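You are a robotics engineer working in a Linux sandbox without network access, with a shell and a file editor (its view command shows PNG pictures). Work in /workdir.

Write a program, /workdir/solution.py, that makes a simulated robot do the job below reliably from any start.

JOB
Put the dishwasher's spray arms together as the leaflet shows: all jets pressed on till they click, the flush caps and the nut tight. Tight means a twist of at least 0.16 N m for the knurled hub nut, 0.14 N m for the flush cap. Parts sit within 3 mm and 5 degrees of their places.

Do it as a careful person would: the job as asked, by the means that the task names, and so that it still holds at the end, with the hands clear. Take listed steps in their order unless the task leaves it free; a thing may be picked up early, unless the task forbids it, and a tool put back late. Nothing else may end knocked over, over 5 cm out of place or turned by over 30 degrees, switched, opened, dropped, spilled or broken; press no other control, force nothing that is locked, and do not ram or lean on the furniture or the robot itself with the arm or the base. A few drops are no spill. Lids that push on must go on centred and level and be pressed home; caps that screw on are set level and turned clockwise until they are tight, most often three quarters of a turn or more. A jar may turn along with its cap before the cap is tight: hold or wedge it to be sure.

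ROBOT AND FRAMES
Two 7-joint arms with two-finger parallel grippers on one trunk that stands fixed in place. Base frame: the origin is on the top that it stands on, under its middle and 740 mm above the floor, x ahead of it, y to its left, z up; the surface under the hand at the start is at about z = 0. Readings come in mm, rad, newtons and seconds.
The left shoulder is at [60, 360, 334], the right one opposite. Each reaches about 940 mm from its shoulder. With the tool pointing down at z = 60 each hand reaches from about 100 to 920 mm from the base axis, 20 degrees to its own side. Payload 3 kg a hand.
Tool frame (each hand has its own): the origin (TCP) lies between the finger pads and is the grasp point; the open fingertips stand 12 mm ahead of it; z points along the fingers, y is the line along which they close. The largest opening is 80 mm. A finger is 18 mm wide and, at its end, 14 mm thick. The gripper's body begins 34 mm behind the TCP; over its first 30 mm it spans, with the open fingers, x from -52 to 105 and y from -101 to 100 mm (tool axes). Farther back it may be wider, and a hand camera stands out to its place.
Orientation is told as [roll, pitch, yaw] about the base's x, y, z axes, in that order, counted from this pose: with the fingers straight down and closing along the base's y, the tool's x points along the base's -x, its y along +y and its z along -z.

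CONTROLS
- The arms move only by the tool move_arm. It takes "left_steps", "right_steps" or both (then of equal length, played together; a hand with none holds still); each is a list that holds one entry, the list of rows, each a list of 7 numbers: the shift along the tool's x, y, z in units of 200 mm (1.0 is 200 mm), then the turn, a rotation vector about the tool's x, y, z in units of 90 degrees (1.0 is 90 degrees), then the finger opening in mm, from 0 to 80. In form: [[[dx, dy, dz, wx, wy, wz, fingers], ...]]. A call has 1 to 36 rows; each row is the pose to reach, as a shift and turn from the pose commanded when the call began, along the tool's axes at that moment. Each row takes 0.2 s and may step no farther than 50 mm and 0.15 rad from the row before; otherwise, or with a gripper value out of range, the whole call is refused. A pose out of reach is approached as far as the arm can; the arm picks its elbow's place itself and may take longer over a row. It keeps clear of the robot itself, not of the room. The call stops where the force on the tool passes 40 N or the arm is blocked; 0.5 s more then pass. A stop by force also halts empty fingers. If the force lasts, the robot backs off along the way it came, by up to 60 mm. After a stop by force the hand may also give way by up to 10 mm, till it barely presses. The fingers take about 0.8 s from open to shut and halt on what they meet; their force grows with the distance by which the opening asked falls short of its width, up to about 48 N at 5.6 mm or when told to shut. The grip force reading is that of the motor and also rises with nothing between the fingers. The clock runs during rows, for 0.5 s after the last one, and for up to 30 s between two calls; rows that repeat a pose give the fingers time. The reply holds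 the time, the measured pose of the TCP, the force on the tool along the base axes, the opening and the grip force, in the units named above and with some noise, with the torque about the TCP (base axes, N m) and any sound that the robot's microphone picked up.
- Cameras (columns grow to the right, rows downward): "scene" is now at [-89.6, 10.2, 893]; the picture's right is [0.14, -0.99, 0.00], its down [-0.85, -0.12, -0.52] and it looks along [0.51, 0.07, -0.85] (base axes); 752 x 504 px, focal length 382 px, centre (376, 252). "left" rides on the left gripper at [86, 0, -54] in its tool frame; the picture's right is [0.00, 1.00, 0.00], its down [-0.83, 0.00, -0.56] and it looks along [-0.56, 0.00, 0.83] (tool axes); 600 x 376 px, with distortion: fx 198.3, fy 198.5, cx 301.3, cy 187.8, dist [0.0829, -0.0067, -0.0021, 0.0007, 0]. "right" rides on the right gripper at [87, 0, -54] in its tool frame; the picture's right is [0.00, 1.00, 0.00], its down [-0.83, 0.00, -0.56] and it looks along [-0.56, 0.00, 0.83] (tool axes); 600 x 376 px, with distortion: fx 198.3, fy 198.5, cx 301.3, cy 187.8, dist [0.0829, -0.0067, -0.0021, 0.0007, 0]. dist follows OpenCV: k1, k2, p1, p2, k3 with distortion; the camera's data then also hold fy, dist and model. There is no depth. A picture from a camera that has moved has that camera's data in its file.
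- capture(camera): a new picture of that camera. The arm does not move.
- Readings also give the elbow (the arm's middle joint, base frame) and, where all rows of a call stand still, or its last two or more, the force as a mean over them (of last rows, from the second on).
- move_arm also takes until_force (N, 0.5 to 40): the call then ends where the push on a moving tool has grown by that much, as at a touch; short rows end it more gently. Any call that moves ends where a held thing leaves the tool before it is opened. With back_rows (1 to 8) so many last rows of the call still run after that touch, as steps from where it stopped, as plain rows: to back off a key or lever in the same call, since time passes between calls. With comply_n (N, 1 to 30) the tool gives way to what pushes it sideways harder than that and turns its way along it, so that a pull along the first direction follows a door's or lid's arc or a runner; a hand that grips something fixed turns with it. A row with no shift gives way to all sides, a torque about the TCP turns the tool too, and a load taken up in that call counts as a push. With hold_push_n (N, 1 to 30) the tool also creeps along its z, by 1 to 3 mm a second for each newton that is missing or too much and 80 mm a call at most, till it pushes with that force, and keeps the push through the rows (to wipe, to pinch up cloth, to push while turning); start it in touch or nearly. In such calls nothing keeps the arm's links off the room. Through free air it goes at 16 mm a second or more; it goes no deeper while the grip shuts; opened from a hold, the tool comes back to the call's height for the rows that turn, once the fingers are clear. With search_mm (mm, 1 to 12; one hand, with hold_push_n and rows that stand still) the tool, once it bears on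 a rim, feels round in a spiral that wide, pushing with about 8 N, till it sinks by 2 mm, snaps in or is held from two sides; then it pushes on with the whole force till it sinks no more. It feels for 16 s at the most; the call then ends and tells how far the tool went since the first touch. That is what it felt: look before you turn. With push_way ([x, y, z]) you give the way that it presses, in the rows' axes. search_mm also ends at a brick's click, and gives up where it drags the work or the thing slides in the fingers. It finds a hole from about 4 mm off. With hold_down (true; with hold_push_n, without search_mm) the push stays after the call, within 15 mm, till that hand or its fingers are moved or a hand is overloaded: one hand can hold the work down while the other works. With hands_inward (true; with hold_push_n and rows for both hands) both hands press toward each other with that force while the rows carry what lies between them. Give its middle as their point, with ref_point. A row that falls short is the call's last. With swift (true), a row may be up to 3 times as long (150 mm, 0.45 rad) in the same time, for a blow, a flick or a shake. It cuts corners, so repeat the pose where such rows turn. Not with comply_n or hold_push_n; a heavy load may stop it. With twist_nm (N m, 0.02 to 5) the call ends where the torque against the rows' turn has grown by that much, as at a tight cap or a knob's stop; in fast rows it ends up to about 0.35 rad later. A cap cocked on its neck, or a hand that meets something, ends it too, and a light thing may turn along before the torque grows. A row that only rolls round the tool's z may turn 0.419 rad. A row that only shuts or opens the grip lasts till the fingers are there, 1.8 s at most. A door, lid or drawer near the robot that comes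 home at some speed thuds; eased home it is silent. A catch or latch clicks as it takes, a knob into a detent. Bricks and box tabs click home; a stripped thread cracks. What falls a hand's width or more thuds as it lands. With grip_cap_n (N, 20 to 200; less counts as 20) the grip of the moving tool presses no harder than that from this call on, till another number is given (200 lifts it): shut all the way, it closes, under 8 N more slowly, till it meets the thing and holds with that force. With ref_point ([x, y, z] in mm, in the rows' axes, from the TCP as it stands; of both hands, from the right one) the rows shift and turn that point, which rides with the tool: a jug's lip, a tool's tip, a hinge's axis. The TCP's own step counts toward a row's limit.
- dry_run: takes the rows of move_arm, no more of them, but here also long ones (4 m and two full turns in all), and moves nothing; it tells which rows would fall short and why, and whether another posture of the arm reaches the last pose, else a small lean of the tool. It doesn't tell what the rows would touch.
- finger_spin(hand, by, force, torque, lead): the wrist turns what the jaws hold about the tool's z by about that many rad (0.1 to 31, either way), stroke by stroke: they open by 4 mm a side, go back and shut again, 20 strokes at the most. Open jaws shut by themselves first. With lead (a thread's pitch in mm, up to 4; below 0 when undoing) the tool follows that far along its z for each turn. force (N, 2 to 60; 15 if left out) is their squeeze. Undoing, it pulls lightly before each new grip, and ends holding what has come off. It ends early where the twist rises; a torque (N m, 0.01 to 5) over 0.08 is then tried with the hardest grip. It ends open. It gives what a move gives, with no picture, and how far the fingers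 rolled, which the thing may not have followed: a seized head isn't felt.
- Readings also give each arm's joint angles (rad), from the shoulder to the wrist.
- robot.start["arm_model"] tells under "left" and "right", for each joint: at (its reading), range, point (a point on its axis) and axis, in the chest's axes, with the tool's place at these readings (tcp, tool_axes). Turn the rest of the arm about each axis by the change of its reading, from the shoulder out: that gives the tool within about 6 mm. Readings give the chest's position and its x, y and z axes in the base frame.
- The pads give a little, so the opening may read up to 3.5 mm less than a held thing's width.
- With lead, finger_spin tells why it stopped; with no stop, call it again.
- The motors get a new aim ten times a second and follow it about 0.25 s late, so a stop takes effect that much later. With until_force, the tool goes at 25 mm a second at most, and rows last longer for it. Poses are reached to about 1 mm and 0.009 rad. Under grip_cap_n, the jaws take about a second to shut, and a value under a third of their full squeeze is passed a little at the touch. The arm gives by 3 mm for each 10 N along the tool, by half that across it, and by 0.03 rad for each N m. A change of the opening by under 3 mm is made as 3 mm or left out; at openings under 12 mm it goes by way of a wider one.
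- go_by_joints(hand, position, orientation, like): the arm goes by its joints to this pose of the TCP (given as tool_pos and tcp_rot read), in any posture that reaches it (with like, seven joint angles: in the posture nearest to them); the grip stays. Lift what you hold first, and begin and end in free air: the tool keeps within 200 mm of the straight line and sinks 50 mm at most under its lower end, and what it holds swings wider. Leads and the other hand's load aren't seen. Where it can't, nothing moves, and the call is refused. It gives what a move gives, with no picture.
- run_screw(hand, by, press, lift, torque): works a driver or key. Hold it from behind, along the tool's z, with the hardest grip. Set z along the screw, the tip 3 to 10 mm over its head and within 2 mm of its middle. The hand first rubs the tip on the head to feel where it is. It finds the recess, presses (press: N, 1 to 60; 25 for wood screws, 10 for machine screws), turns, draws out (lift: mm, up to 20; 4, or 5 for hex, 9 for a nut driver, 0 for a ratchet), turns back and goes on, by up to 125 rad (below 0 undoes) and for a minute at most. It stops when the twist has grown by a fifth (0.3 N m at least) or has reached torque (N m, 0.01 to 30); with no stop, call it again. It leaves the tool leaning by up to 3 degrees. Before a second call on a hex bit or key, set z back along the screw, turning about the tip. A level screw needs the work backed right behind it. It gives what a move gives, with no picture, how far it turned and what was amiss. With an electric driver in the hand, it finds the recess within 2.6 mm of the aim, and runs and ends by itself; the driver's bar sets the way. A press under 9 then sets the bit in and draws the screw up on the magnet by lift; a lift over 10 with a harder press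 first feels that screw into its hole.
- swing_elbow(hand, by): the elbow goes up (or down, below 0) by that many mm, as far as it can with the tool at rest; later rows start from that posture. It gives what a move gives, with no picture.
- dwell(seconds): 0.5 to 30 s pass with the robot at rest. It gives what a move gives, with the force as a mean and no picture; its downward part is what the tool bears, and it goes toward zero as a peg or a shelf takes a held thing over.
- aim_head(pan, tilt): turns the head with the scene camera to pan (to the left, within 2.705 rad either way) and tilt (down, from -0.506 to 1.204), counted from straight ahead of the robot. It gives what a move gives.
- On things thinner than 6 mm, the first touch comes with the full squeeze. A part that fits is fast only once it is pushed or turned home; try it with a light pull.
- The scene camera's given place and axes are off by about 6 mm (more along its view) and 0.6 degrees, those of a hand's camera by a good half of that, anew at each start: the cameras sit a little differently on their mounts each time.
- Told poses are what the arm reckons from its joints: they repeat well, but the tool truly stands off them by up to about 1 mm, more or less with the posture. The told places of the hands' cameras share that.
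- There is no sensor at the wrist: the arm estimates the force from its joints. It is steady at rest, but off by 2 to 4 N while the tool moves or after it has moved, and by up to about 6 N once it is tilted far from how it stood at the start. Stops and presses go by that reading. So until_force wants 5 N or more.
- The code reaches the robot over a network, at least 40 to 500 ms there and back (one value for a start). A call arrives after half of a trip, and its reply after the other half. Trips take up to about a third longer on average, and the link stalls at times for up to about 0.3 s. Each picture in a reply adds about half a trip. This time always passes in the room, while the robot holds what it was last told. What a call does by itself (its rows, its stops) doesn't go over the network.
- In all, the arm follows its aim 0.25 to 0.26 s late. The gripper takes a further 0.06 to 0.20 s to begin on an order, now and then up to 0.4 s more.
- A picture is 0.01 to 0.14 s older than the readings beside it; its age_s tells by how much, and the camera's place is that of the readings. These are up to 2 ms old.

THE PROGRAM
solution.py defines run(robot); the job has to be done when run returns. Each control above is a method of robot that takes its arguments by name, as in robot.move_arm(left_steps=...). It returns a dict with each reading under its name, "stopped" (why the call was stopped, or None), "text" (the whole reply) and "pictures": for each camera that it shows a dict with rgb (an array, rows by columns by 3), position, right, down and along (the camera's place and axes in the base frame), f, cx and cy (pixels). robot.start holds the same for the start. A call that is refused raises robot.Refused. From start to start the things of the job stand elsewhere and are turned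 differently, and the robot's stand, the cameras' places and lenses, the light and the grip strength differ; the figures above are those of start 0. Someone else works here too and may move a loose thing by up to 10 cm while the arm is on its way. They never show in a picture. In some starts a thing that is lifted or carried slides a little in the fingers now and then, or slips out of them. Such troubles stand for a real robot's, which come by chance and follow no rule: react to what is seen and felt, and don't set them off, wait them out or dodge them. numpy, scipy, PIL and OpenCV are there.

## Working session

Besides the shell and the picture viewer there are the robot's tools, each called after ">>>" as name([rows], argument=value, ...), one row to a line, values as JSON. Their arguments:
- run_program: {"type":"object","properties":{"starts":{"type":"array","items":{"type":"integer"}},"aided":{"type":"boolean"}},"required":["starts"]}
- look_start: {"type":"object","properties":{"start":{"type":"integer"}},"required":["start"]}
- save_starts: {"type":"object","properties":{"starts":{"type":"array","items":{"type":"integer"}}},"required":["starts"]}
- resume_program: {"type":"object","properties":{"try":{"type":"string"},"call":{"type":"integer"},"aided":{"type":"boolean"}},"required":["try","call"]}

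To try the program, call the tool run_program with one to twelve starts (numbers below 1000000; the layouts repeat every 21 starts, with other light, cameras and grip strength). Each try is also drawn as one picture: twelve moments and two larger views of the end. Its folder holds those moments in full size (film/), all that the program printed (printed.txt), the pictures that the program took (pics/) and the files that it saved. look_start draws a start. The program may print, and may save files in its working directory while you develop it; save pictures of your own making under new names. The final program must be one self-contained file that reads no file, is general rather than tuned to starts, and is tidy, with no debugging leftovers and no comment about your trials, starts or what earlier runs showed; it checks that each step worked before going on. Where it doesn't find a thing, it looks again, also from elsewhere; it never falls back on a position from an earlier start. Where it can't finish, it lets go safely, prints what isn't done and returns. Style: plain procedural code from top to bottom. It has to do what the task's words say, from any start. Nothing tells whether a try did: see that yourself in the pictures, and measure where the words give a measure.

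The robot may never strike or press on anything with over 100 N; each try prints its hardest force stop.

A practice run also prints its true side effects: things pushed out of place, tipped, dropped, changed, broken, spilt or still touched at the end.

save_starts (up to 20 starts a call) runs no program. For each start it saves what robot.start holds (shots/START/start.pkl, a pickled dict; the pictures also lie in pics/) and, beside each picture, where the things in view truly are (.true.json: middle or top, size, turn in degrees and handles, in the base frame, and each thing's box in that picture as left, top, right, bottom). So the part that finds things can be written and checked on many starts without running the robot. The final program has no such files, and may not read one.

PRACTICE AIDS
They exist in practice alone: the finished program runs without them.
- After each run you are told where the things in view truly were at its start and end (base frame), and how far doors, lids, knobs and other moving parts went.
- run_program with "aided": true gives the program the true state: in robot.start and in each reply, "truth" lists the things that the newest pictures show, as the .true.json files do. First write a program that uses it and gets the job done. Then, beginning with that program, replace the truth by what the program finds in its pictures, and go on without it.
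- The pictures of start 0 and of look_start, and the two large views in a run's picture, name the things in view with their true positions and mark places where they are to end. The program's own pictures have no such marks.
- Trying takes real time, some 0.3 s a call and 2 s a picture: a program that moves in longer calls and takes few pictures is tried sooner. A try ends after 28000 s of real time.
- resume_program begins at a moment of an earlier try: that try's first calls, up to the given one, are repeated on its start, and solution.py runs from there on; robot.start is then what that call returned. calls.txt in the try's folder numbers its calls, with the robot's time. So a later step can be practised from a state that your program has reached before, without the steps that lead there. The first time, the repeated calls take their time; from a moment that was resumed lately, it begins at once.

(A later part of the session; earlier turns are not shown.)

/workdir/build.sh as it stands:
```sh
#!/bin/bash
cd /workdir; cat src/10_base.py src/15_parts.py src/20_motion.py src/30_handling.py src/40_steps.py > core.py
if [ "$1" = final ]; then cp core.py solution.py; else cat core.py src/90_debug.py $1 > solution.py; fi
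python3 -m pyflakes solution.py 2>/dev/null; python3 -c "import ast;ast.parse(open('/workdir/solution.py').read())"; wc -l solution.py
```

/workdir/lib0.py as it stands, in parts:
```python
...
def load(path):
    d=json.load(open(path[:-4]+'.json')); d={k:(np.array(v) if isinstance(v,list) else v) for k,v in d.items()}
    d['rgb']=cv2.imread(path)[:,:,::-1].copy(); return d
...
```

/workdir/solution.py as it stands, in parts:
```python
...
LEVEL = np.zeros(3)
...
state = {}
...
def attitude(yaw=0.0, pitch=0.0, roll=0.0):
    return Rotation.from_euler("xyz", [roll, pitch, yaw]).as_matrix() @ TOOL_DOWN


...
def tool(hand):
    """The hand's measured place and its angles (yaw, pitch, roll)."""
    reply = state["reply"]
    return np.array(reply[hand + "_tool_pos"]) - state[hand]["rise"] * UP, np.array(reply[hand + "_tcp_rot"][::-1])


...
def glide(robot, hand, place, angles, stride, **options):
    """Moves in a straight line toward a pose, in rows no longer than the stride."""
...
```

```bash
cd /workdir && cat src/40_steps.py src/90_debug.py
```

```text
# ---------------------------------------------------------------- the steps of the leaflet

def press_jet_home(robot, kind, s, seat, shares):
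    """Presses a jet onto its nipple: in the grip if it is held, and else or thereafter with the shut fingertips."""
    top, snapped = seat + size_of(kind)[1] * UP, False
    if state["left"]["load"]:
        slip_on(robot, "left", seat + UP, seat[2] + 7.5, 2.0)
        state["on"].add((kind, s))
        snapped = press(robot, "left", shares)
        let_go(robot, "left")
    if not snapped:
        if feel_top(robot, "left", top, 0) < -3:
            state["on"].discard((kind, s))
            raise Setback("there is no jet on the nipple")
        snapped = press(robot, "left", shares) or tool("left")[0][2] - TIP < top[2] + 0.4
        lift(robot, "left")
    if not snapped:
        raise Setback("the jet has not clicked")


def fit_blue_jet(robot, s):
    if ("blue jet", s) not in state["on"]:
        fetch(robot, "left", "blue jet")
    pic, bores = locate_arm(robot, "left", s)
    if state["left"]["load"]:
        check_load(pic, "left")
    press_jet_home(robot, "blue jet", s, at_height(bores.get(s, along_arm(state["arm"], s)), BAR_TOP), {"left": 1.0})
    if s not in locate_arm(robot, "left", s)[1]:
        raise Setback("the jet is not seen on its nipple")


def put_on(robot, hand, kind, s, rest, entry):
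    """Puts a part loosely on the neck or the hub at s, where its foot is to rest at that height."""
    height = size_of(kind)[1]
    if (kind, s) not in state["on"]:
        fetch(robot, hand, kind)
        pic, bores = locate_arm(robot, hand, s)
        check_load(pic, hand)
        seat = at_height(bores.get(s, along_arm(state["arm"], s)), rest + 1.0 * (height < 6))
        slip_on(robot, hand, seat, entry, 2.0, yaw=(state["arm"][2] - np.pi / 2) * (kind == "rinse arm"))
        state["on"].add((kind, s))
        let_go(robot, hand)
    locate_arm(robot, hand, s)
    excess = feel_top(robot, hand, along_arm(state["arm"], s, rest + height), 18)
    if excess < -2.5:
        state["on"].discard((kind, s))
    if abs(excess) > 1.8:
        raise Setback(f"its top is {excess:.1f} mm off the height it should have")
    lift(robot, hand)


def twist_tight(robot, hand, rest):
    """Turns on in small steps till the twist, over its reading at rest, shows the thread's end. Tells whether it did."""
    most = 0.0
    for _ in range(16):
        most = max(most, twist(robot, hand, 0.07)[hand + "_torque"][2] - rest)
        if most > 0.48:
            break
    return most > 0.35


def tighten(robot, hand, kind, s, seat, lead, turns):
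    """Screws a part down to its seat, stroke by stroke, while the other hand holds the wash arm."""
    part, height, stroke = PARTS[kind], size_of(kind)[1], 3.4
    park(robot, hand)
    hold_arm(robot, OTHER[hand])
    state[hand]["width"] = part["width"] + 11
    locate_arm(robot, hand, s)
    place, wound = along_arm(state["arm"], s, seat + 6 + TIP), np.array([2.9 if hand == "right" else 0.5, 0, 0])
    if lower(robot, hand, place, LEVEL) > 2:
        raise Setback("the fingers cannot get down beside it")
    settle(robot, hand, place, LEVEL)
    turned, resists, tight = 0.0, False, False
    while not tight:
        if turned > 2 * np.pi * (turns + 1.5):
            raise Setback("it turns without getting tight")
        twist(robot, hand, tool(hand)[1][0] - wound[0])
        settle(robot, hand, place, wound)
        rest = state["reply"][hand + "_torque"][2]
        fingers(robot, hand, 0, grip_cap_n=200)
        if abs(opening(hand) - part["width"]) > 2.5:
            raise Setback("the grip missed it")
        if resists:
            tight, resists = twist_tight(robot, hand, rest), False
        else:
            resists = bool(twist(robot, hand, stroke, lead, twist_nm=0.4)["stopped"])
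        turned += wound[0] - tool(hand)[1][0]
        fingers(robot, hand, part["width"] + 11)
    twist(robot, hand, tool(hand)[1][0])
    lift(robot, hand)
    excess = feel_top(robot, hand, at_height(place, seat + height), 18)
    if excess > 1.5:
        raise Setback(f"it is stuck {excess:.1f} mm over its seat")
    lift(robot, hand)
    let_go(robot, OTHER[hand])


def fit_rinse_jet(robot, kind, s):
    """The rinse arm rocks on its hub, so the right hand backs its other end while the left one presses."""
    if (kind, s) not in state["on"]:
        fetch(robot, "left", kind)
    park(robot, "right")
    locate_arm(robot, "left", 0)
    rinse, seat_z = state["arm"] - [0, 0, np.pi / 2], 48.0
    nipple = along_arm(rinse, s, seat_z + (17 if (kind, s) in state["on"] else 7.5))
    travel(robot, "left", at_height(nipple, 125))
    far = -124 * np.sign(s)
    lean = np.array([0, 0, 0.45])
    backing = along_arm(rinse, far + 2 * np.sign(far), seat_z + (17 if ("red jet", far) in state["on"] else 7.5)) + [0, 7.4, 17.2]
    state["right"]["width"] = 0
    go(robot, "right", backing + [0, -250, 50], lean)
    go(robot, "right", backing + [0, 0, 25], lean)
    pic = look(robot, "left")
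    bores = find_bores(pic, nipple, nipple[2], 8, NOZZLE if (kind, s) in state["on"] else BORE)
    if not bores:
        raise Setback("the nipple is not where it should be")
    if state["left"]["load"]:
        check_load(pic, "left")
    rinse[2] += (bores[0] - nipple) @ unit(rinse[2] + np.pi / 2) / s
    backing += along_arm(rinse, far) - along_arm(state["arm"] - [0, 0, np.pi / 2], far)
    if lower(robot, "right", backing, lean) > 3:
        raise Setback("the right hand cannot get down on the rinse arm")
    press_jet_home(robot, kind, s, along_arm(rinse, s, seat_z), {"left": 1.0, "right": abs(s) / 126})
    go(robot, "right", backing + [0, 0, 40], lean)
    go(robot, "right", backing + [0, -250, 50], lean)
    go(robot, "left", at_height(nipple, 125))
    if not sight(look(robot, "left"), kind, along_arm(rinse, s, seat_z), 4):
        raise Setback("the jet is not seen on its nipple")


# ---------------------------------------------------------------- the job

def tidy_up(robot):
    """Sets down what the hands carry, lets go of the wash arm and gets both hands clear."""
    for _ in range(3):
        try:
            for hand in HANDS:
                lift(robot, hand) if state[hand]["load"] else let_go(robot, hand)
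            for hand in HANDS:
                load = state[hand]["load"]
                if load:
                    park(robot, OTHER[hand])
                    set_down(robot, hand, free_spot() if "jet" in load["kind"] else load["home"])
            return
        except (Setback, robot.Refused) as trouble:
            print(f"while clearing the hands: {trouble}")


def attempt(robot, name, step, *details):
    """Does a step, starting it afresh after each setback. Tells whether it got done."""
    for _ in range(8):
        try:
            step(robot, *details)
            return True
        except (Setback, robot.Refused) as trouble:
            print(f"{name}: {trouble}")
            tidy_up(robot)
    return False


def plan():
    """The steps in the leaflet's order, as (name, function, its arguments)."""
    steps = [(f"calibrate the {hand} camera", calibrate, hand) for hand in ("right", "left")]
    steps += [(f"press on the blue jet at {s} mm", fit_blue_jet, s) for s in WASH_NIPPLES]
    for hand, s in zip(("right", "left"), NECKS):
        steps += [(f"put on the {hand} flush cap", put_on, hand, "flush cap", s, 24.0, NECK_TOP),
                  (f"tighten the {hand} flush cap", tighten, hand, "flush cap", s, BAR_TOP, 2.0, 2.0)]
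    steps += [(f"put on the {kind}", put_on, "right", kind, 0, rest, entry) for kind, rest, entry in
              (("hub seal", 28.0, SPINDLE_TOP), ("rinse arm", 32.0, SPINDLE_TOP), ("washer", 48.0, SPINDLE_TOP), ("hub nut", 60.0, STUD_TOP))]
    steps += [("tighten the hub nut", tighten, "right", "hub nut", 0, 52.0, 1.25, 6.4)]
    steps += [(f"press on the {kind} at {s} mm", fit_rinse_jet, kind, s) for kind, s in
              (("white jet", -72), ("white jet", 72), ("red jet", 124), ("red jet", -124))]
    return steps


def begin(robot):
    arm = spot_wash_arm(camera(robot.start["pictures"]["scene"]))
    state.update({"reply": robot.start, "arm": arm, "on": set(),
                  "last seen": {kind: (400, arm[1] + 340 * SIDE[part["side"]]) for kind, part in PARTS.items()}})
    for hand in HANDS:
        state[hand] = {"width": 80, "mount": np.zeros(6), "rise": 0.0, "load": None, "holds arm": False}


def run(robot):
    begin(robot)
    steps = plan()
    while steps and attempt(robot, *steps[0]):
        steps.pop(0)
    attempt(robot, "clear the hands", lambda robot: [park(robot, hand) for hand in HANDS])
    print("Not done: " + "; ".join(step[0] for step in steps) if steps else "The spray arms are assembled.")


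# ---- DEBUG (not part of the final program)
import pickle as _pickle, time as _time, traceback as _tb, copy as _copy
np.set_printoptions(suppress=True, precision=2, linewidth=220)
LOG = []; DBG = {'calls': 0, 'truth': None}
NAMES={"blue jet":"blue wash jet","red jet":"red rinse jet","white jet":"white rinse jet","flush cap":"flush cap","hub seal":"hub seal","washer":"bearing washer","hub nut":"knurled hub nut","rinse arm":"rinse arm"}
def _t(): return f"[{state['reply']['t']:7.1f} #{DBG['calls']}]"
def _short(v):
    if isinstance(v, dict): return '{..}' if 'rgb' in v or len(v) > 4 else str({k: _short(x) for k, x in v.items()})
    if isinstance(v, np.ndarray): return str(v.round(2))
    if isinstance(v, (list, tuple)): return '(' + ','.join(_short(x) for x in v) + ')'
    if isinstance(v, float): return f'{v:.2f}'
    return '' if hasattr(v, 'move_arm') else str(v)
def _trace(name, post=None):
    f = globals()[name]
    def g(*a, **k):
        r = f(*a, **k)
        print(_t(), name, ' '.join(_short(x) for x in a)[:110], '->', _short(r)[:150], post(*a) if post else '')
        return r
    globals()[name] = g
def _hand(*a):
    h = [x for x in a if isinstance(x, str) and x in HANDS][0]; r = state['reply']
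    return f"p={tool(h)[0].round(1)} F={r[h+'_wrist_force']} Tz={r[h+'_torque'][2]} w={opening(h)} gf={r[h+'_gripper_force']}"
for _n in ('lower', 'fingers', 'feel_top', 'press', 'twist_tight'): _trace(_n, _hand)
for _n in ('triangulate', 'clutter', 'check_load', 'look_closer', 'solve_mount'): _trace(_n)
_trace('locate_arm', lambda *a: f"arm={state['arm'][:2].round(1)} {np.degrees(state['arm'][2]):.1f}")
class _Spy:
    def __init__(s, robot): s._r = robot; s.start = robot.start; s.Refused = robot.Refused
    def move_arm(s, **k):
        r = s._r.move_arm(**k); DBG['calls'] += 1
        extra = {a: r.get(a) for a in ('stopped', 'heard') if r.get(a)}
        if 'search_mm' in k: extra['text'] = r['text'][-300:]
        if extra and not ('until_force' in k and 'as much as was asked' in str(r.get('stopped')) and not r.get('heard')):
            h = [h for h in HANDS if h + '_steps' in k][0]
            print(f"[{r['t']:7.1f} #{DBG['calls']}] EVENT", str(extra)[:260], r[h + '_tool_pos'], r[h + '_wrist_force'], r[h + '_gripper_width'])
        return r
    def capture(s, camera):
        r = s._r.capture(camera=camera); DBG['calls'] += 1; DBG['truth'] = r.get('truth')
        if camera in HANDS:
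            p, a = tool(camera); st = state[camera]
            LOG.append(dict(hand=camera, place=p, angles=a, width=opening(camera), mount=st['mount'].copy(), dz=st['rise'], call=DBG['calls'], tag=DBG.get('step'), truth=r.get('truth'), load=st['load'], arm=state['arm'].copy(), on=set(state['on'])))
            if st['load'] and r.get('truth'):
                c = [t for t in r['truth'] if t['name'] == NAMES[st['load']['kind']]]
                c = min(c, key=lambda t: np.linalg.norm(np.array(t['centre']) - p), default=None)
                if c: print(_t(), 'HELD', c['name'], 'true-assumed', (np.r_[c['centre'][:2], c['foot_top_z'][0]] - p - st['load']['offset']).round(1), 'tilt', c['tilt'])
        return r
    def __getattr__(s, n): return getattr(s._r, n)
_attempt = attempt
def attempt(robot, name, step, *details):
    DBG['step'] = name
    print(_t(), '=====', name, f'(cpu {_time.process_time():.0f})')
    SAVED[name] = (DBG['calls'], _copy.deepcopy({k: v for k, v in state.items() if k != 'reply'}))
    _pickle.dump(LOG, open('log.pkl', 'wb')); _pickle.dump(SAVED, open('saved.pkl', 'wb'))
    return _attempt(robot, name, step, *details)
SAVED = {}
_run = run
def run(robot):
    try: _run(_Spy(robot))
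    except Exception: _tb.print_exc(); print(_tb.format_exc())
    _pickle.dump(LOG, open('log.pkl', 'wb'))
```

```bash
cd /workdir && ls runs/ | tail -20; ls runs/014_start0; for s in 0 8 15; do echo "=== $s"; grep -n "did not get\|=====" runs/014_start$s/printed.txt | head -40; done; python3 - <<'E'
import pickle
s=pickle.load(open('/workdir/shots/0/start.pkl','rb'))
print(s.keys())
import pprint
pprint.pprint(s['arm_model'])
E
```

```text
005_start0
006_start0
007_start0
008_start0
009_start0
010_start0
011_start0
012_start12
012_start15
012_start16
012_start19
012_start3
012_start8
013_start0
014_start0
014_start1
014_start15
014_start2
014_start3
014_start8
calls.txt
film
film.png
log.pkl
pics
printed.txt
saved.pkl
solution.py
=== 0
1:[    0.0 #0] ===== calibrate the right camera (cpu 1)
5:[   22.1 #19] ===== calibrate the left camera (cpu 3)
9:[   45.6 #36] ===== press on the blue jet at -154 mm (cpu 5)
32:[   96.2 #66] ===== press on the blue jet at -112 mm (cpu 6)
55:[  150.8 #99] ===== press on the blue jet at -70 mm (cpu 7)
78:[  200.6 #127] ===== press on the blue jet at 70 mm (cpu 8)
101:[  248.6 #154] ===== press on the blue jet at 112 mm (cpu 9)
122:press on the blue jet at 112 mm: the left hand did not get to [350. 367. 110.]: out of reach
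123:while clearing the hands: the left hand did not get to [350. 368. 110.]: out of reach
124:while clearing the hands: the left hand did not get to [350. 368. 110.]: out of reach
125:while clearing the hands: the left hand did not get to [350. 368. 110.]: out of reach
126:press on the blue jet at 112 mm: the left hand did not get to [350. 368. 110.]: out of reach
127:while clearing the hands: the left hand did not get to [350. 368. 110.]: out of reach
128:while clearing the hands: the left hand did not get to [350. 368. 110.]: out of reach
129:while clearing the hands: the left hand did not get to [350. 368. 110.]: out of reach
130:press on the blue jet at 112 mm: the left hand did not get to [350. 368. 110.]: out of reach
131:while clearing the hands: the left hand did not get to [350. 368. 110.]: out of reach
132:while clearing the hands: the left hand did not get to [350. 368. 110.]: out of reach
133:while clearing the hands: the left hand did not get to [350. 368. 110.]: out of reach
134:press on the blue jet at 112 mm: the left hand did not get to [350. 368. 110.]: out of reach
135:while clearing the hands: the left hand did not get to [350. 368. 110.]: out of reach
136:while clearing the hands: the left hand did not get to [350. 368. 110.]: out of reach
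137:while clearing the hands: the left hand did not get to [350. 368. 110.]: out of reach
138:press on the blue jet at 112 mm: the left hand did not get to [350. 368. 110.]: out of reach
139:while clearing the hands: the left hand did not get to [350. 368. 110.]: out of reach
140:while clearing the hands: the left hand did not get to [350. 368. 110.]: out of reach
141:while clearing the hands: the left hand did not get to [350. 368. 110.]: out of reach
142:press on the blue jet at 112 mm: the left hand did not get to [350. 368. 110.]: out of reach
143:while clearing the hands: the left hand did not get to [350. 368. 110.]: out of reach
144:while clearing the hands: the left hand did not get to [350. 368. 110.]: out of reach
145:while clearing the hands: the left hand did not get to [350. 368. 110.]: out of reach
146:press on the blue jet at 112 mm: the left hand did not get to [350. 368. 110.]: out of reach
147:while clearing the hands: the left hand did not get to [350. 368. 110.]: out of reach
148:while clearing the hands: the left hand did not get to [350. 368. 110.]: out of reach
149:while clearing the hands: the left hand did not get to [350. 368. 110.]: out of reach
150:[  300.4 #213] ===== clear the hands (cpu 10)
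151:clear the hands: the left hand did not get to [350. 368. 110.]: out of reach
152:while clearing the hands: the left hand did not get to [350. 368. 110.]: out of reach
153:while clearing the hands: the left hand did not get to [350. 368. 110.]: out of reach
154:while clearing the hands: the left hand did not get to [350. 368. 110.]: out of reach
=== 8
1:[    0.0 #0] ===== calibrate the right camera (cpu 1)
5:[   25.2 #17] ===== calibrate the left camera (cpu 3)
9:[   53.2 #34] ===== press on the blue jet at -154 mm (cpu 5)
30:[   90.5 #61] ===== press on the blue jet at -112 mm (cpu 6)
51:[  130.2 #90] ===== press on the blue jet at -70 mm (cpu 7)
72:[  173.7 #123] ===== press on the blue jet at 70 mm (cpu 8)
73:press on the blue jet at 70 mm: the left hand did not get to [317. 381. 130.]: out of reach
74:press on the blue jet at 70 mm: the left hand did not get to [317. 381. 130.]: out of reach
75:press on the blue jet at 70 mm: the left hand did not get to [317. 381. 130.]: out of reach
76:press on the blue jet at 70 mm: the left hand did not get to [317. 381. 130.]: out of reach
77:press on the blue jet at 70 mm: the left hand did not get to [317. 381. 130.]: out of reach
78:press on the blue jet at 70 mm: the left hand did not get to [317. 381. 130.]: out of reach
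79:press on the blue jet at 70 mm: the left hand did not get to [317. 381. 130.]: out of reach
80:press on the blue jet at 70 mm: the left hand did not get to [317. 381. 130.]: out of reach
81:[  184.2 #131] ===== clear the hands (cpu 8)
82:clear the hands: the left hand did not get to [330. 344. 220.]: out of reach
83:clear the hands: the left hand did not get to [330. 344. 220.]: out of reach
84:clear the hands: the left hand did not get to [330. 344. 220.]: out of reach
85:clear the hands: the left hand did not get to [330. 344. 220.]: out of reach
86:clear the hands: the left hand did not get to [330. 344. 220.]: out of reach
87:clear the hands: the left hand did not get to [330. 344. 220.]: out of reach
88:clear the hands: the left hand did not get to [330. 344. 220.]: out of reach
89:clear the hands: the left hand did not get to [330. 344. 220.]: out of reach
=== 15
1:[    0.0 #0] ===== calibrate the right camera (cpu 1)
5:[   27.6 #19] ===== calibrate the left camera (cpu 3)
9:[   56.1 #36] ===== press on the blue jet at -154 mm (cpu 5)
30:[   96.2 #64] ===== press on the blue jet at -112 mm (cpu 6)
51:[  136.1 #94] ===== press on the blue jet at -70 mm (cpu 7)
72:[  172.9 #120] ===== press on the blue jet at 70 mm (cpu 8)
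93:[  209.4 #148] ===== press on the blue jet at 112 mm (cpu 9)
94:press on the blue jet at 112 mm: the left hand did not get to [324. 351. 130.]: out of reach
95:press on the blue jet at 112 mm: the left hand did not get to [324. 351. 130.]: out of reach
187:[  372.2 #250] ===== clear the hands (cpu 11)
dict_keys(['stopped', 'text', 't', 'left_tool_pos', 'left_tcp_rot', 'left_wrist_force', 'left_torque', 'left_gripper_width', 'left_gripper_force', 'left_joint angles', 'left_elbow', 'right_tool_pos', 'right_tcp_rot', 'right_wrist_force', 'right_torque', 'right_gripper_width', 'right_gripper_force', 'right_joint angles', 'right_elbow', 'chest position', 'chest axes', 'head pan, tilt', 'pictures', 'arm_model'])
{'left': {'at': [-0.15376,
                 -0.36233,
                 0.00017,
                 2.44503,
                 0.00052,
                 1.05976,
                 -0.15429],
          'axis': [[0.0, 0.0, -1.0],
                   [-0.1531, 0.9882, 0.0],
                   [0.3503, 0.0543, -0.9351],
                   [-0.1528, 0.9883, 0.0001],
                   [-0.8616, -0.1333, 0.4898],
                   [-0.1531, 0.9882, -0.0003],
                   [0.0008, 0.0005, 1.0]],
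          'point': [[60.0, 360.0, 0.0],
                    [60.0, 360.0, 0.0],
                    [-50.7, 342.9, 295.5],
                    [25.6, 354.6, 324.8],
                    [396.3, 412.0, 208.6],
                    [396.3, 412.0, 208.6],
                    [483.2, 425.4, 101.5]],
          'range': [[-2.86234, 2.86234],
                    [-1.72788, 1.72788],
                    [-2.86234, 2.86234],
                    [0.10472, 3.03687],
                    [-2.86234, 2.86234],
                    [-0.57596, 3.12414],
                    [-3.64774, 2.07694]],
          'slides': [False, False, False, False, False, False, False],
          'tcp': [483.1, 425.4, 1.5],
          'tool_axes': [[-1.0, 0.0006, 0.0008],
                        [0.0006, 1.0, -0.0005],
                        [-0.0008, -0.0005, -1.0]]},
 'right': {'at': [0.43878,
                  0.30735,
                  0.07069,
                  1.75894,
                  -0.02461,
                  1.07617,
                  0.51819],
           'axis': [[0.0, 0.0, 1.0],
                    [-0.4249, 0.9053, 0.0],
                    [0.2739, 0.1286, 0.9531],
                    [-0.4848, 0.8744, 0.0214],
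                    [0.7648, 0.4356, -0.4748],
                    [-0.495, 0.8689, -0.0003],
                    [0.0001, -0.0002, -1.0]],
           'point': [[60.0, -360.0, 0.0],
                     [60.0, -360.0, 0.0],
                     [146.6, -319.4, 301.2],
                     [215.1, -280.8, 276.3],
                     [543.8, -95.9, 166.6],
                     [543.8, -95.9, 166.6],
                     [620.3, -52.3, 59.6]],
           'range': [[-2.86234, 2.86234],
                     [-1.72788, 1.72788],
                     [-2.86234, 2.86234],
                     [0.10472, 3.03687],
                     [-2.86234, 2.86234],
                     [-0.57596, 3.12414],
                     [-3.64774, 2.07694]],
           'slides': [False, False, False, False, False, False, False],
           'tcp': [620.3, -52.4, -40.4],
           'tool_axes': [[-1.0, 0.0003, -0.0001],
                         [0.0003, 1.0, -0.0002],
                         [0.0001, -0.0002, -1.0]]}}
```

```bash
cd /workdir && head -c 1500 runs/014_start8/calls.txt; echo; tail -n 12 runs/014_start8/calls.txt | cut -c1-600
```

```text
1 3.0 s move_arm
2 5.1 s move_arm
3 5.3 s capture
4 6.6 s move_arm
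5 6.8 s capture
6 9.6 s move_arm
7 9.8 s capture
8 13.2 s move_arm
9 13.4 s capture
10 15.6 s move_arm
11 15.8 s capture
12 18.1 s move_arm
13 18.3 s capture
14 21.7 s move_arm
15 21.9 s capture
16 25.2 s move_arm
17 25.4 s capture
18 30.2 s move_arm
19 33.1 s move_arm
20 33.3 s capture
21 34.5 s move_arm
22 34.8 s capture
23 37.6 s move_arm
24 37.8 s capture
25 41.3 s move_arm
26 41.5 s capture
27 43.7 s move_arm
28 44.0 s capture
29 46.2 s move_arm
30 46.4 s capture
31 49.8 s move_arm
32 50.0 s capture
33 53.2 s move_arm
34 53.5 s capture
35 57.4 s move_arm
36 57.6 s capture
37 58.9 s move_arm
38 59.1 s capture
39 60.5 s move_arm
40 60.7 s capture
41 64.0 s move_arm
42 64.2 s capture
43 66.5 s move_arm
44 67.6 s move_arm
45 70.2 s move_arm
46 73.5 s move_arm
47 73.6 s capture
48 77.3 s move_arm
49 78.2 s move_arm
50 80.3 s move_arm
51 81.2 s move_arm
52 82.2 s move_arm
53 83.1 s move_arm
54 84.0 s move_arm
55 84.9 s move_arm
56 85.8 s move_arm
57 86.8 s move_arm
58 87.7 s move_arm
59 89.3 s move_arm
60 90.5 s move_arm
61 90.7 s capture
62 94.6 s move_arm
63 94.8 s capture
64 96.1 s move_arm
65 96.3 s capture
66 98.1 s move_arm
67 98.3 s capture
68 101.6 s move_arm
69 102.5 s move_arm
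70 103.7 s move_arm
71 104.7 s move_arm
72 104.9 s capture
73 107.1 s move_arm
74 108.4 s move_arm
75 110.7 s move_arm
76 114.1 s move_arm
77 114.4 s capture
78 118.6 s move_arm
79 119.5 s move_arm
80 120.5 s move_arm
81 122.2 s
128 181.4 s move_arm
129 182.3 s move_arm
130 183.2 s move_arm
131 184.2 s move_arm
132 185.1 s move_arm
133 186.1 s move_arm
134 187.0 s move_arm
135 188.2 s move_arm
136 189.1 s move_arm
137 190.0 s move_arm
138 190.9 s move_arm
139 191.8 s move_arm
```

```bash
cd /workdir && cat > mkres.py <<'E'
"""usage: mkres.py RUN 'step name' [extra.py]  -> builds solution.py that restores the state saved at that step"""
import sys,pickle,base64,subprocess
run,name=sys.argv[1:3]
S=pickle.load(open(f'runs/{run}/saved.pkl','rb'))
name=[k for k in S if name in k][0]
call,st=S[name]
txt=f'''
import base64 as _b
_ST=_pickle.loads(_b.b64decode({base64.b64encode(pickle.dumps(st))!r}))
_begin=begin
def begin(robot):
    state.update(_ST); state['reply']=robot.start; DBG['calls']={call}
    if 'after_restore' in globals(): after_restore(robot)
_plan=plan
def plan():
    p=_plan(); k=[s[0] for s in p].index({name!r}); return p[k:][:globals().get('NSTEPS',99)]
'''
if len(sys.argv)>3: txt+=open(sys.argv[3]).read()
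open('/tmp/res.py','w').write(txt)
subprocess.run(['./build.sh','/tmp/res.py'])
print(run,name,'call',call)
E
cat > /tmp/x.py <<'E'
def J(h='left'):
    r=state['reply']; print(h, tool(h)[0].round(1), tool(h)[1].round(2), r[h+'_joint angles'], r[h+'_elbow'], '|', r['stopped'])
def run(robot):
    begin(robot); J(); J('right')
    glide(robot,'left',np.array([317,381,130.]),LEVEL,42.0); J(); print(state['reply']['text'])
    here, axes = tool('left')[0], attitude(*tool('left')[1])
    r=robot.dry_run(left_steps=[[np.r_[axes.T@(np.array([317,381,130.])-here)/200,0,0,0,30].tolist()]]); print(r)
    state['reply']=robot.swing_elbow(hand='left',by=100); J(); print(state['reply']['text'])
    glide(robot,'left',np.array([317,381,130.]),LEVEL,42.0); J(); print(state['reply']['text'])
    state['reply']=robot.go_by_joints(hand='left',position=[330,381,200],orientation=[0,0,0],like=[0,-0.3,0,2.5,0,1,0]); J(); print(state['reply']['text'])
    for p in ([317,381,130.],[280,381,130.],[250,381,130.],[250,381,20.],[250,381,220.]):
        glide(robot,'left',np.array(p),LEVEL,42.0); J()
        if p[2]==130: continue
E
python3 mkres.py 014_start8 "at 70" /tmp/x.py
```

```text
1002 solution.py
014_start8 press on the blue jet at 70 mm call 123
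```

>>> resume_program(try="014_start8", call=123, aided=true)

```text
start 8: the program ran to its end; ended at 186 s after 10 calls; force stops 0; side effects: none; picture: runs/015_start8/film.png
truly, at the start (base frame, mm): wash arm middle [441.0, -38.0, 34.0], turned -93.0 degrees; hub seal middle [338.0, -418.0, 14.0], turned -88.0 degrees; rinse arm middle [447.0, -337.0, 15.0], turned -88.0 degrees; bearing washer middle [392.0, -416.0, 14.0], turned -88.0 degrees; knurled hub nut middle [450.0, -414.0, 11.0], turned -88.0 degrees; blue wash jet middle [316.0, 380.0, 13.0], turned -85.0 degrees; blue wash jet middle [525.0, 183.0, 9.0], turned 20.0 degrees; blue wash jet middle [373.0, 385.0, 13.0], turned -85.0 degrees; blue wash jet middle [380.0, 292.0, 13.0], turned 132.0 degrees; blue wash jet middle [430.0, 390.0, 13.0], turned -85.0 degrees; blue wash jet middle [540.0, 226.0, 9.0], turned 9.0 degrees; flush cap middle [510.0, -412.0, 11.0], turned -88.0 degrees; flush cap middle [568.0, -410.0, 11.0], turned -88.0 degrees; red rinse jet middle [488.0, 395.0, 13.0], turned -85.0 degrees; white rinse jet middle [531.0, 303.0, 13.0], turned 160.0 degrees; white rinse jet middle [545.0, 399.0, 13.0], turned -85.0 degrees
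truly, at the end (base frame, mm): wash arm middle [441.0, -37.0, 34.0], turned -93.0 degrees; hub seal middle [338.0, -418.0, 14.0], turned -88.0 degrees; rinse arm middle [447.0, -337.0, 15.0], turned -88.0 degrees; bearing washer middle [392.0, -416.0, 14.0], turned -88.0 degrees; knurled hub nut middle [450.0, -414.0, 11.0], turned -88.0 degrees; blue wash jet middle [437.0, -107.0, 29.0], turned -84.0 degrees; blue wash jet middle [525.0, 183.0, 9.0], turned 20.0 degrees; blue wash jet middle [434.0, -148.0, 29.0], turned -84.0 degrees; blue wash jet middle [432.0, -190.0, 29.0], turned 132.0 degrees; blue wash jet middle [540.0, 226.0, 9.0], turned 9.0 degrees; flush cap middle [510.0, -412.0, 11.0], turned -88.0 degrees; flush cap middle [568.0, -410.0, 11.0], turned -88.0 degrees; red rinse jet middle [585.0, 163.0, 9.0], turned -16.0 degrees; grey jet tray middle [434.0, 356.0, 6.0], turned -85.0 degrees; grey arm tray middle [449.0, -379.0, 6.0], turned -88.0 degrees; burger press plunger middle [310.0, -770.0, 302.0], slid to -0.0 (shut 0.0, open 85.0)
truly, parts that move: burger press plunger slides from 0 (shut) to 85 (open) mm: -0 at the start, -0 to -0 on the way, -0 at the end
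t [323.5 361.8 130.2] [ 0. -0.  0.] [-0.951, -1.045, 1.396, 3.035, 1.34, 1.066, -0.833] [-29.1, 96.1, 505.1] | None
t: 179.4
left_tool_pos: [323.5, 361.8, 129.2]
left_tcp_rot: [0.0, -0.002, 0.0]
left_wrist_force: [0.3, -2.3, 0.7]
left_torque: [0.25, 0.12, 0.02]
left_gripper_width: 28.1
left_gripper_force: 0.1
left_joint angles: [-0.951, -1.045, 1.396, 3.035, 1.34, 1.066, -0.833]
left_elbow: [-29.1, 96.1, 505.1]
left hand out of reach, approached as far as the arm can: row 1 (row 1: the arm would meet the robot's body; short by 20.0 mm and 0.0 rad)
right_tool_pos: [328.9, -417.0, 220.7]
right_tcp_rot: [0.0, 0.002, 0.0]
right_wrist_force: [0.3, -0.1, 1.6]
right_torque: [0.07, -0.11, -0.03]
right_gripper_width: 31.6
right_gripper_force: 0.0
right_joint angles: [0.6, -1.1, -0.962, 2.976, -0.901, 1.201, 0.456]
right_elbow: [-116.0, -563.0, 520.0]
left joints allow a turn about the tool's z of: [2.793, 0.0]
chest position: [-0.1, 0.0, 334.1]
chest axes: [[1.0, 0.0, 0.0], [0.0, 1.0, 0.0], [0.0, 0.0, 1.0]]
head pan, tilt: [0.037, 1.038]
left [329.9 381.3 200.8] [-0. -0. -0.] [-0.73, -0.916, 0.853, 3.033, 0.799, 0.988, -0.635] [-60.9, 169.1, 569.0] | None
t: 181.2
left_tool_pos: [329.9, 381.3, 199.8]
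left_tcp_rot: [-0.002, -0.002, -0.001]
left_wrist_force: [-1.1, -0.9, 0.1]
left_torque: [0.18, -0.08, -0.15]
left_gripper_width: 28.1
left_gripper_force: 0.2
left_joint angles: [-0.73, -0.916, 0.853, 3.033, 0.799, 0.988, -0.635]
left_elbow: [-60.9, 169.1, 569.0]
right_tool_pos: [329.0, -416.9, 220.8]
right_tcp_rot: [0.0, 0.002, 0.0]
right_wrist_force: [0.2, -0.1, 1.4]
right_torque: [0.06, -0.11, -0.03]
right_gripper_width: 31.6
right_gripper_force: 0.1
right_joint angles: [0.602, -1.1, -0.96, 2.976, -0.901, 1.201, 0.456]
right_elbow: [-116.0, -563.0, 520.0]
chest position: [-0.1, 0.0, 334.1]
chest axes: [[1.0, 0.0, 0.0], [0.0, 1.0, 0.0], [0.0, 0.0, 1.0]]
head pan, tilt: [0.037, 1.038]
left [324.7 380.5 171.4] [-0. -0.  0.] [-0.934, -1.098, 1.185, 3.033, 1.138, 1.14, -0.827] [-37.1, 99.9, 506.0] | None
left [324.8 380.7 171.5] [ 0. -0.  0.] [-0.935, -1.096, 1.183, 3.033, 1.138, 1.14, -0.827] [-37.1, 99.9, 506.0] | None
left [324.8 380.7 171.5] [ 0. -0.  0.] [-0.935, -1.098, 1.183, 3.033, 1.138, 1.14, -0.827] [-37.1, 99.9, 506.0] | None
left [324.8 380.7 171.5] [ 0. -0.  0.] [-0.935, -1.098, 1.183, 3.033, 1.138, 1.14, -0.827] [-37.1, 99.9, 506.0] | None
left [324.8 380.7 171.5] [ 0. -0.  0.] [-0.935, -1.098, 1.183, 3.033, 1.138, 1.14, -0.827] [-37.1, 99.9, 506.0] | None
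```

```bash
cd /workdir && cat > /tmp/x.py <<'E'
def J(h='left'):
    r=state['reply']; print(h, r['t'], tool(h)[0].round(1), tool(h)[1].round(2), r[h+'_joint angles'], r[h+'_elbow'], '|', r['stopped'], [l for l in r['text'].split('\n') if 'reach' in l])
def run(robot):
    begin(robot); J(); J('right')
    def G(*p, a=LEVEL): glide(robot,'left',np.array(p,float),np.array(a,float),42.0); J()
    G(380,330,160)
    state['reply']=robot.go_by_joints(hand='left',position=[380,330,160],orientation=[0,0,0],like=[0.7,-0.9,-0.85,2.9,-0.8,1.0,0.6]); J()
    for p in ([317,381,130.],[290,381,130.],[260,381,130.],[230,381,130.],[290,381,60.],[290,381,130.],[430,-200,110],[317,381,130.],[430,100,110],[317,381,130.],[430,-200,110],[380,381,130],[317,381,130.],[300,200,110],[240,150,110],[240,0,110],[380,330,160]):
        G(*p)
    state['reply']=robot.go_by_joints(hand='left',position=[380,330,160],orientation=[0,0,0],like=[0.7,-0.9,-0.85,2.9,-0.8,1.0,0.6]); J()
    for p in ([300,250,110],[300,200,110],[240,150,110],[240,0,110],[380,330,160]):
        G(*p)
E
python3 mkres.py 014_start8 "at 70" /tmp/x.py
```

```text
1001 solution.py
014_start8 press on the blue jet at 70 mm call 123
```

>>> resume_program(try="014_start8", call=123, aided=true)

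```text
start 8: the program ran to its end; ended at 232 s after 25 calls; force stops 0; side effects: none; picture: runs/016_start8/film.png
truly, at the start (base frame, mm): wash arm middle [441.0, -38.0, 34.0], turned -93.0 degrees; hub seal middle [338.0, -418.0, 14.0], turned -88.0 degrees; rinse arm middle [447.0, -337.0, 15.0], turned -88.0 degrees; bearing washer middle [392.0, -416.0, 14.0], turned -88.0 degrees; knurled hub nut middle [450.0, -414.0, 11.0], turned -88.0 degrees; blue wash jet middle [316.0, 380.0, 13.0], turned -85.0 degrees; blue wash jet middle [525.0, 183.0, 9.0], turned 20.0 degrees; blue wash jet middle [373.0, 385.0, 13.0], turned -85.0 degrees; blue wash jet middle [380.0, 292.0, 13.0], turned 132.0 degrees; blue wash jet middle [430.0, 390.0, 13.0], turned -85.0 degrees; blue wash jet middle [540.0, 226.0, 9.0], turned 9.0 degrees; flush cap middle [510.0, -412.0, 11.0], turned -88.0 degrees; flush cap middle [568.0, -410.0, 11.0], turned -88.0 degrees; red rinse jet middle [488.0, 395.0, 13.0], turned -85.0 degrees; white rinse jet middle [531.0, 303.0, 13.0], turned 160.0 degrees; white rinse jet middle [545.0, 399.0, 13.0], turned -85.0 degrees
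truly, at the end (base frame, mm): wash arm middle [441.0, -37.0, 34.0], turned -93.0 degrees; hub seal middle [338.0, -418.0, 14.0], turned -88.0 degrees; rinse arm middle [447.0, -337.0, 15.0], turned -88.0 degrees; bearing washer middle [392.0, -416.0, 14.0], turned -88.0 degrees; knurled hub nut middle [450.0, -414.0, 11.0], turned -88.0 degrees; blue wash jet middle [437.0, -107.0, 29.0], turned -84.0 degrees; blue wash jet middle [525.0, 183.0, 9.0], turned 20.0 degrees; blue wash jet middle [434.0, -148.0, 29.0], turned -84.0 degrees; blue wash jet middle [432.0, -190.0, 29.0], turned 132.0 degrees; blue wash jet middle [540.0, 226.0, 9.0], turned 9.0 degrees; flush cap middle [510.0, -412.0, 11.0], turned -88.0 degrees; flush cap middle [568.0, -410.0, 11.0], turned -88.0 degrees; red rinse jet middle [585.0, 163.0, 9.0], turned -16.0 degrees; grey jet tray middle [434.0, 356.0, 6.0], turned -85.0 degrees; grey arm tray middle [449.0, -379.0, 6.0], turned -88.0 degrees; burger press plunger middle [310.0, -770.0, 302.0], slid to -0.0 (shut 0.0, open 85.0)
truly, parts that move: burger press plunger slides from 0 (shut) to 85 (open) mm: -0 at the start, -0 to -0 on the way, -0 at the end
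ne []
left 202.6 [323.6 363.9 127.8] [-0.  0.  0.] [-0.97, -1.049, 1.414, 3.032, 1.351, 1.07, -0.846] [-23.9, 93.0, 503.1] | None ["left hand out of reach, approached as far as the arm can: row 8 (row 8: the arm would meet the robot's body; short by 19.0 mm and 0.0 rad)"]
left 206.1 [ 431.6 -200.   111.7] [ 0. -0.  0.] [-1.295, -1.096, 2.03, 1.642, 1.072, 1.131, 0.435] [50.0, 53.0, 446.0] | None []
left 210.4 [380.4 380.9 126.5] [ 0.   -0.   -0.01] [-1.203, -0.653, 1.408, 2.882, 1.121, 0.735, -0.824] [71.0, 161.9, 593.0] | None []
left 211.7 [322.8 380.5 129.7] [ 0.  0. -0.] [-1.025, -1.04, 1.398, 3.032, 1.337, 1.065, -0.902] [-8.1, 90.7, 506.1] | None ['left hand out of reach, approached as far as the arm can: row 2 (row 2: joint 4 at its end (1 is at the shoulder); short by 5.0 mm and 0.0 rad)']
left 213.5 [322.1 379.4 129.5] [0. 0. 0.] [-1.03, -1.091, 1.417, 3.03, 1.358, 1.114, -0.906] [-11.1, 83.1, 491.1] | None ["left hand out of reach, approached as far as the arm can: row 1 (row 1: the arm would meet the robot's body; short by 35.0 mm and 0.0 rad)"]
left 214.4 [322.1 379.4 129.5] [0. 0. 0.] [-1.03, -1.089, 1.417, 3.03, 1.358, 1.112, -0.906] [-11.1, 83.1, 491.1] | None ["left hand out of reach, approached as far as the arm can: row 1 (row 1: the arm would meet the robot's body; short by 41.0 mm and 0.0 rad)"]
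left 215.3 [322.1 379.4 129.5] [0. 0. 0.] [-1.03, -1.089, 1.417, 3.03, 1.358, 1.112, -0.906] [-11.1, 83.1, 491.1] | None ["left hand out of reach, approached as far as the arm can: row 1 (row 1: the arm would meet the robot's body; short by 39.0 mm and 0.0 rad)"]
left 216.4 [379.6 330.6 160. ] [ 0. -0.  0.] [-1.047, -1.082, 1.379, 2.855, 1.244, 1.152, -0.737] [-6.0, 84.3, 496.0] | None []
left 221.4 [379.7 329.8 160.9] [-0. -0. -0.] [0.997, -0.607, -1.108, 2.908, -0.86, 0.733, 0.681] [39.9, 526.0, 614.0] | None []
left 225.2 [300.4 250.7 109.8] [0.   0.   0.01] [-0.531, -0.731, 1.395, 3.033, 1.271, 0.756, -0.365] [-72.1, 189.0, 579.0] | None []
left 226.3 [300.5 199.4 110.7] [ 0.  0. -0.] [-0.501, -0.728, 1.457, 2.955, 1.262, 0.773, -0.232] [-79.1, 190.9, 576.0] | None []
left 227.4 [239.9 150.  110.4] [ 0. -0. -0.] [-0.169, -0.801, 1.457, 2.993, 1.325, 0.82, 0.03] [-142.8, 241.8, 561.1] | None []
left 228.9 [239.6  -0.1 109.6] [ 0. -0.  0.] [-0.431, -0.82, 1.716, 2.609, 1.229, 0.874, 0.288] [-122.9, 186.0, 541.1] | None []
left 231.5 [381.  330.1 159.1] [0. 0. 0.] [-0.89, -0.675, 1.197, 2.89, 0.949, 0.799, -0.56] [10.2, 176.1, 598.9] | None []
```

```bash
cd /workdir && cut -c1-260 runs/016_start8/printed.txt
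```

```text
left 173.9 [ 438.3 -107.6  110.6] [ 0.  0. -0.] [-1.215, -0.979, 1.988, 1.946, 1.093, 1.025, 0.246] [33.2, 70.0, 483.0] | None []
right 173.9 [ 328.9 -416.9  219.8] [0. 0. 0.] [0.602, -1.1, -0.962, 2.976, -0.901, 1.201, 0.456] [-116.1, -563.1, 519.9] | None []
left 177.1 [381.7 330.3 160.1] [-0. -0. -0.] [-0.923, -0.733, 1.236, 2.883, 1.005, 0.845, -0.6] [7.0, 160.9, 587.1] | None []
left 181.8 [380.  330.3 161. ] [ 0. -0. -0.] [0.995, -0.607, -1.108, 2.908, -0.86, 0.733, 0.686] [39.9, 526.0, 614.0] | None []
left 185.9 [323.1 376.6 133.1] [-0.  0.  0.] [-1.004, -1.058, 1.386, 3.032, 1.323, 1.084, -0.885] [-15.1, 90.2, 502.1] | None ["left hand out of reach, approached as far as the arm can: row 3 (row 3: the arm would meet the robot's body; short by 8.0 mm and 0.0
left 186.8 [323.3 376.2 133.4] [-0.  0.  0.] [-1.004, -1.056, 1.384, 3.032, 1.321, 1.082, -0.883] [-16.1, 91.1, 503.0] | None ['left hand out of reach, approached as far as the arm can: row 1 (row 1: joint 4 at its end (1 is at the shoulder); short by 34.0 mm 
left 187.7 [323.3 376.2 133.4] [-0.  0.  0.] [-1.004, -1.056, 1.384, 3.032, 1.321, 1.082, -0.883] [-16.1, 91.1, 503.0] | None ['left hand out of reach, approached as far as the arm can: row 1 (row 1: joint 4 at its end (1 is at the shoulder); short by 32.0 mm 
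left 188.6 [323.3 376.2 133.4] [-0.  0.  0.] [-1.004, -1.056, 1.384, 3.032, 1.321, 1.082, -0.883] [-16.1, 91.1, 503.0] | None ['left hand out of reach, approached as far as the arm can: row 1 (row 1: joint 4 at its end (1 is at the shoulder); short by 31.0 mm 
left 189.6 [323.3 376.2 133.4] [-0.  0.  0.] [-1.004, -1.056, 1.384, 3.032, 1.321, 1.082, -0.883] [-16.1, 91.1, 503.0] | None ["left hand out of reach, approached as far as the arm can: row 1 (row 1: the arm would meet the robot's body; short by 40.0 mm and 0.
left 190.5 [323.3 376.2 133.4] [-0.  0.  0.] [-1.004, -1.056, 1.384, 3.032, 1.321, 1.082, -0.883] [-16.1, 91.1, 503.0] | None ['left hand out of reach, approached as far as the arm can: row 1 (row 1: joint 4 at its end (1 is at the shoulder); short by 34.0 mm 
left 194.2 [ 430.7 -199.7  108.6] [-0.  0.  0.] [-1.302, -1.086, 2.047, 1.648, 1.063, 1.115, 0.431] [51.9, 54.1, 448.0] | None []
left 197.8 [322.5 336.8 128.5] [ 0. -0.  0.] [-0.859, -1.038, 1.405, 3.033, 1.346, 1.058, -0.733] [-52.0, 105.9, 506.0] | None ["left hand out of reach, approached as far as the arm can: row 14 (row 14: the arm would meet the robot's body; short by 5.0 mm and 
left 200.2 [430.5  99.5 109.5] [-0.  0.  0.] [-1.058, -0.972, 1.758, 2.443, 1.276, 1.016, -0.216] [-1.8, 85.0, 499.1] | None []
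left 202.6 [323.6 363.9 127.8] [-0.  0.  0.] [-0.97, -1.049, 1.414, 3.032, 1.351, 1.07, -0.846] [-23.9, 93.0, 503.1] | None ["left hand out of reach, approached as far as the arm can: row 8 (row 8: the arm would meet the robot's body; short by 19.0 mm and 0.0 
left 206.1 [ 431.6 -200.   111.7] [ 0. -0.  0.] [-1.295, -1.096, 2.03, 1.642, 1.072, 1.131, 0.435] [50.0, 53.0, 446.0] | None []
left 210.4 [380.4 380.9 126.5] [ 0.   -0.   -0.01] [-1.203, -0.653, 1.408, 2.882, 1.121, 0.735, -0.824] [71.0, 161.9, 593.0] | None []
left 211.7 [322.8 380.5 129.7] [ 0.  0. -0.] [-1.025, -1.04, 1.398, 3.032, 1.337, 1.065, -0.902] [-8.1, 90.7, 506.1] | None ['left hand out of reach, approached as far as the arm can: row 2 (row 2: joint 4 at its end (1 is at the shoulder); short by 5.0 mm and
left 213.5 [322.1 379.4 129.5] [0. 0. 0.] [-1.03, -1.091, 1.417, 3.03, 1.358, 1.114, -0.906] [-11.1, 83.1, 491.1] | None ["left hand out of reach, approached as far as the arm can: row 1 (row 1: the arm would meet the robot's body; short by 35.0 mm and 0.0 rad
left 214.4 [322.1 379.4 129.5] [0. 0. 0.] [-1.03, -1.089, 1.417, 3.03, 1.358, 1.112, -0.906] [-11.1, 83.1, 491.1] | None ["left hand out of reach, approached as far as the arm can: row 1 (row 1: the arm would meet the robot's body; short by 41.0 mm and 0.0 rad
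left 215.3 [322.1 379.4 129.5] [0. 0. 0.] [-1.03, -1.089, 1.417, 3.03, 1.358, 1.112, -0.906] [-11.1, 83.1, 491.1] | None ["left hand out of reach, approached as far as the arm can: row 1 (row 1: the arm would meet the robot's body; short by 39.0 mm and 0.0 rad
left 216.4 [379.6 330.6 160. ] [ 0. -0.  0.] [-1.047, -1.082, 1.379, 2.855, 1.244, 1.152, -0.737] [-6.0, 84.3, 496.0] | None []
left 221.4 [379.7 329.8 160.9] [-0. -0. -0.] [0.997, -0.607, -1.108, 2.908, -0.86, 0.733, 0.681] [39.9, 526.0, 614.0] | None []
left 225.2 [300.4 250.7 109.8] [0.   0.   0.01] [-0.531, -0.731, 1.395, 3.033, 1.271, 0.756, -0.365] [-72.1, 189.0, 579.0] | None []
left 226.3 [300.5 199.4 110.7] [ 0.  0. -0.] [-0.501, -0.728, 1.457, 2.955, 1.262, 0.773, -0.232] [-79.1, 190.9, 576.0] | None []
left 227.4 [239.9 150.  110.4] [ 0. -0. -0.] [-0.169, -0.801, 1.457, 2.993, 1.325, 0.82, 0.03] [-142.8, 241.8, 561.1] | None []
left 228.9 [239.6  -0.1 109.6] [ 0. -0.  0.] [-0.431, -0.82, 1.716, 2.609, 1.229, 0.874, 0.288] [-122.9, 186.0, 541.1] | None []
left 231.5 [381.  330.1 159.1] [0. 0. 0.] [-0.89, -0.675, 1.197, 2.89, 0.949, 0.799, -0.56] [10.2, 176.1, 598.9] | None []
```

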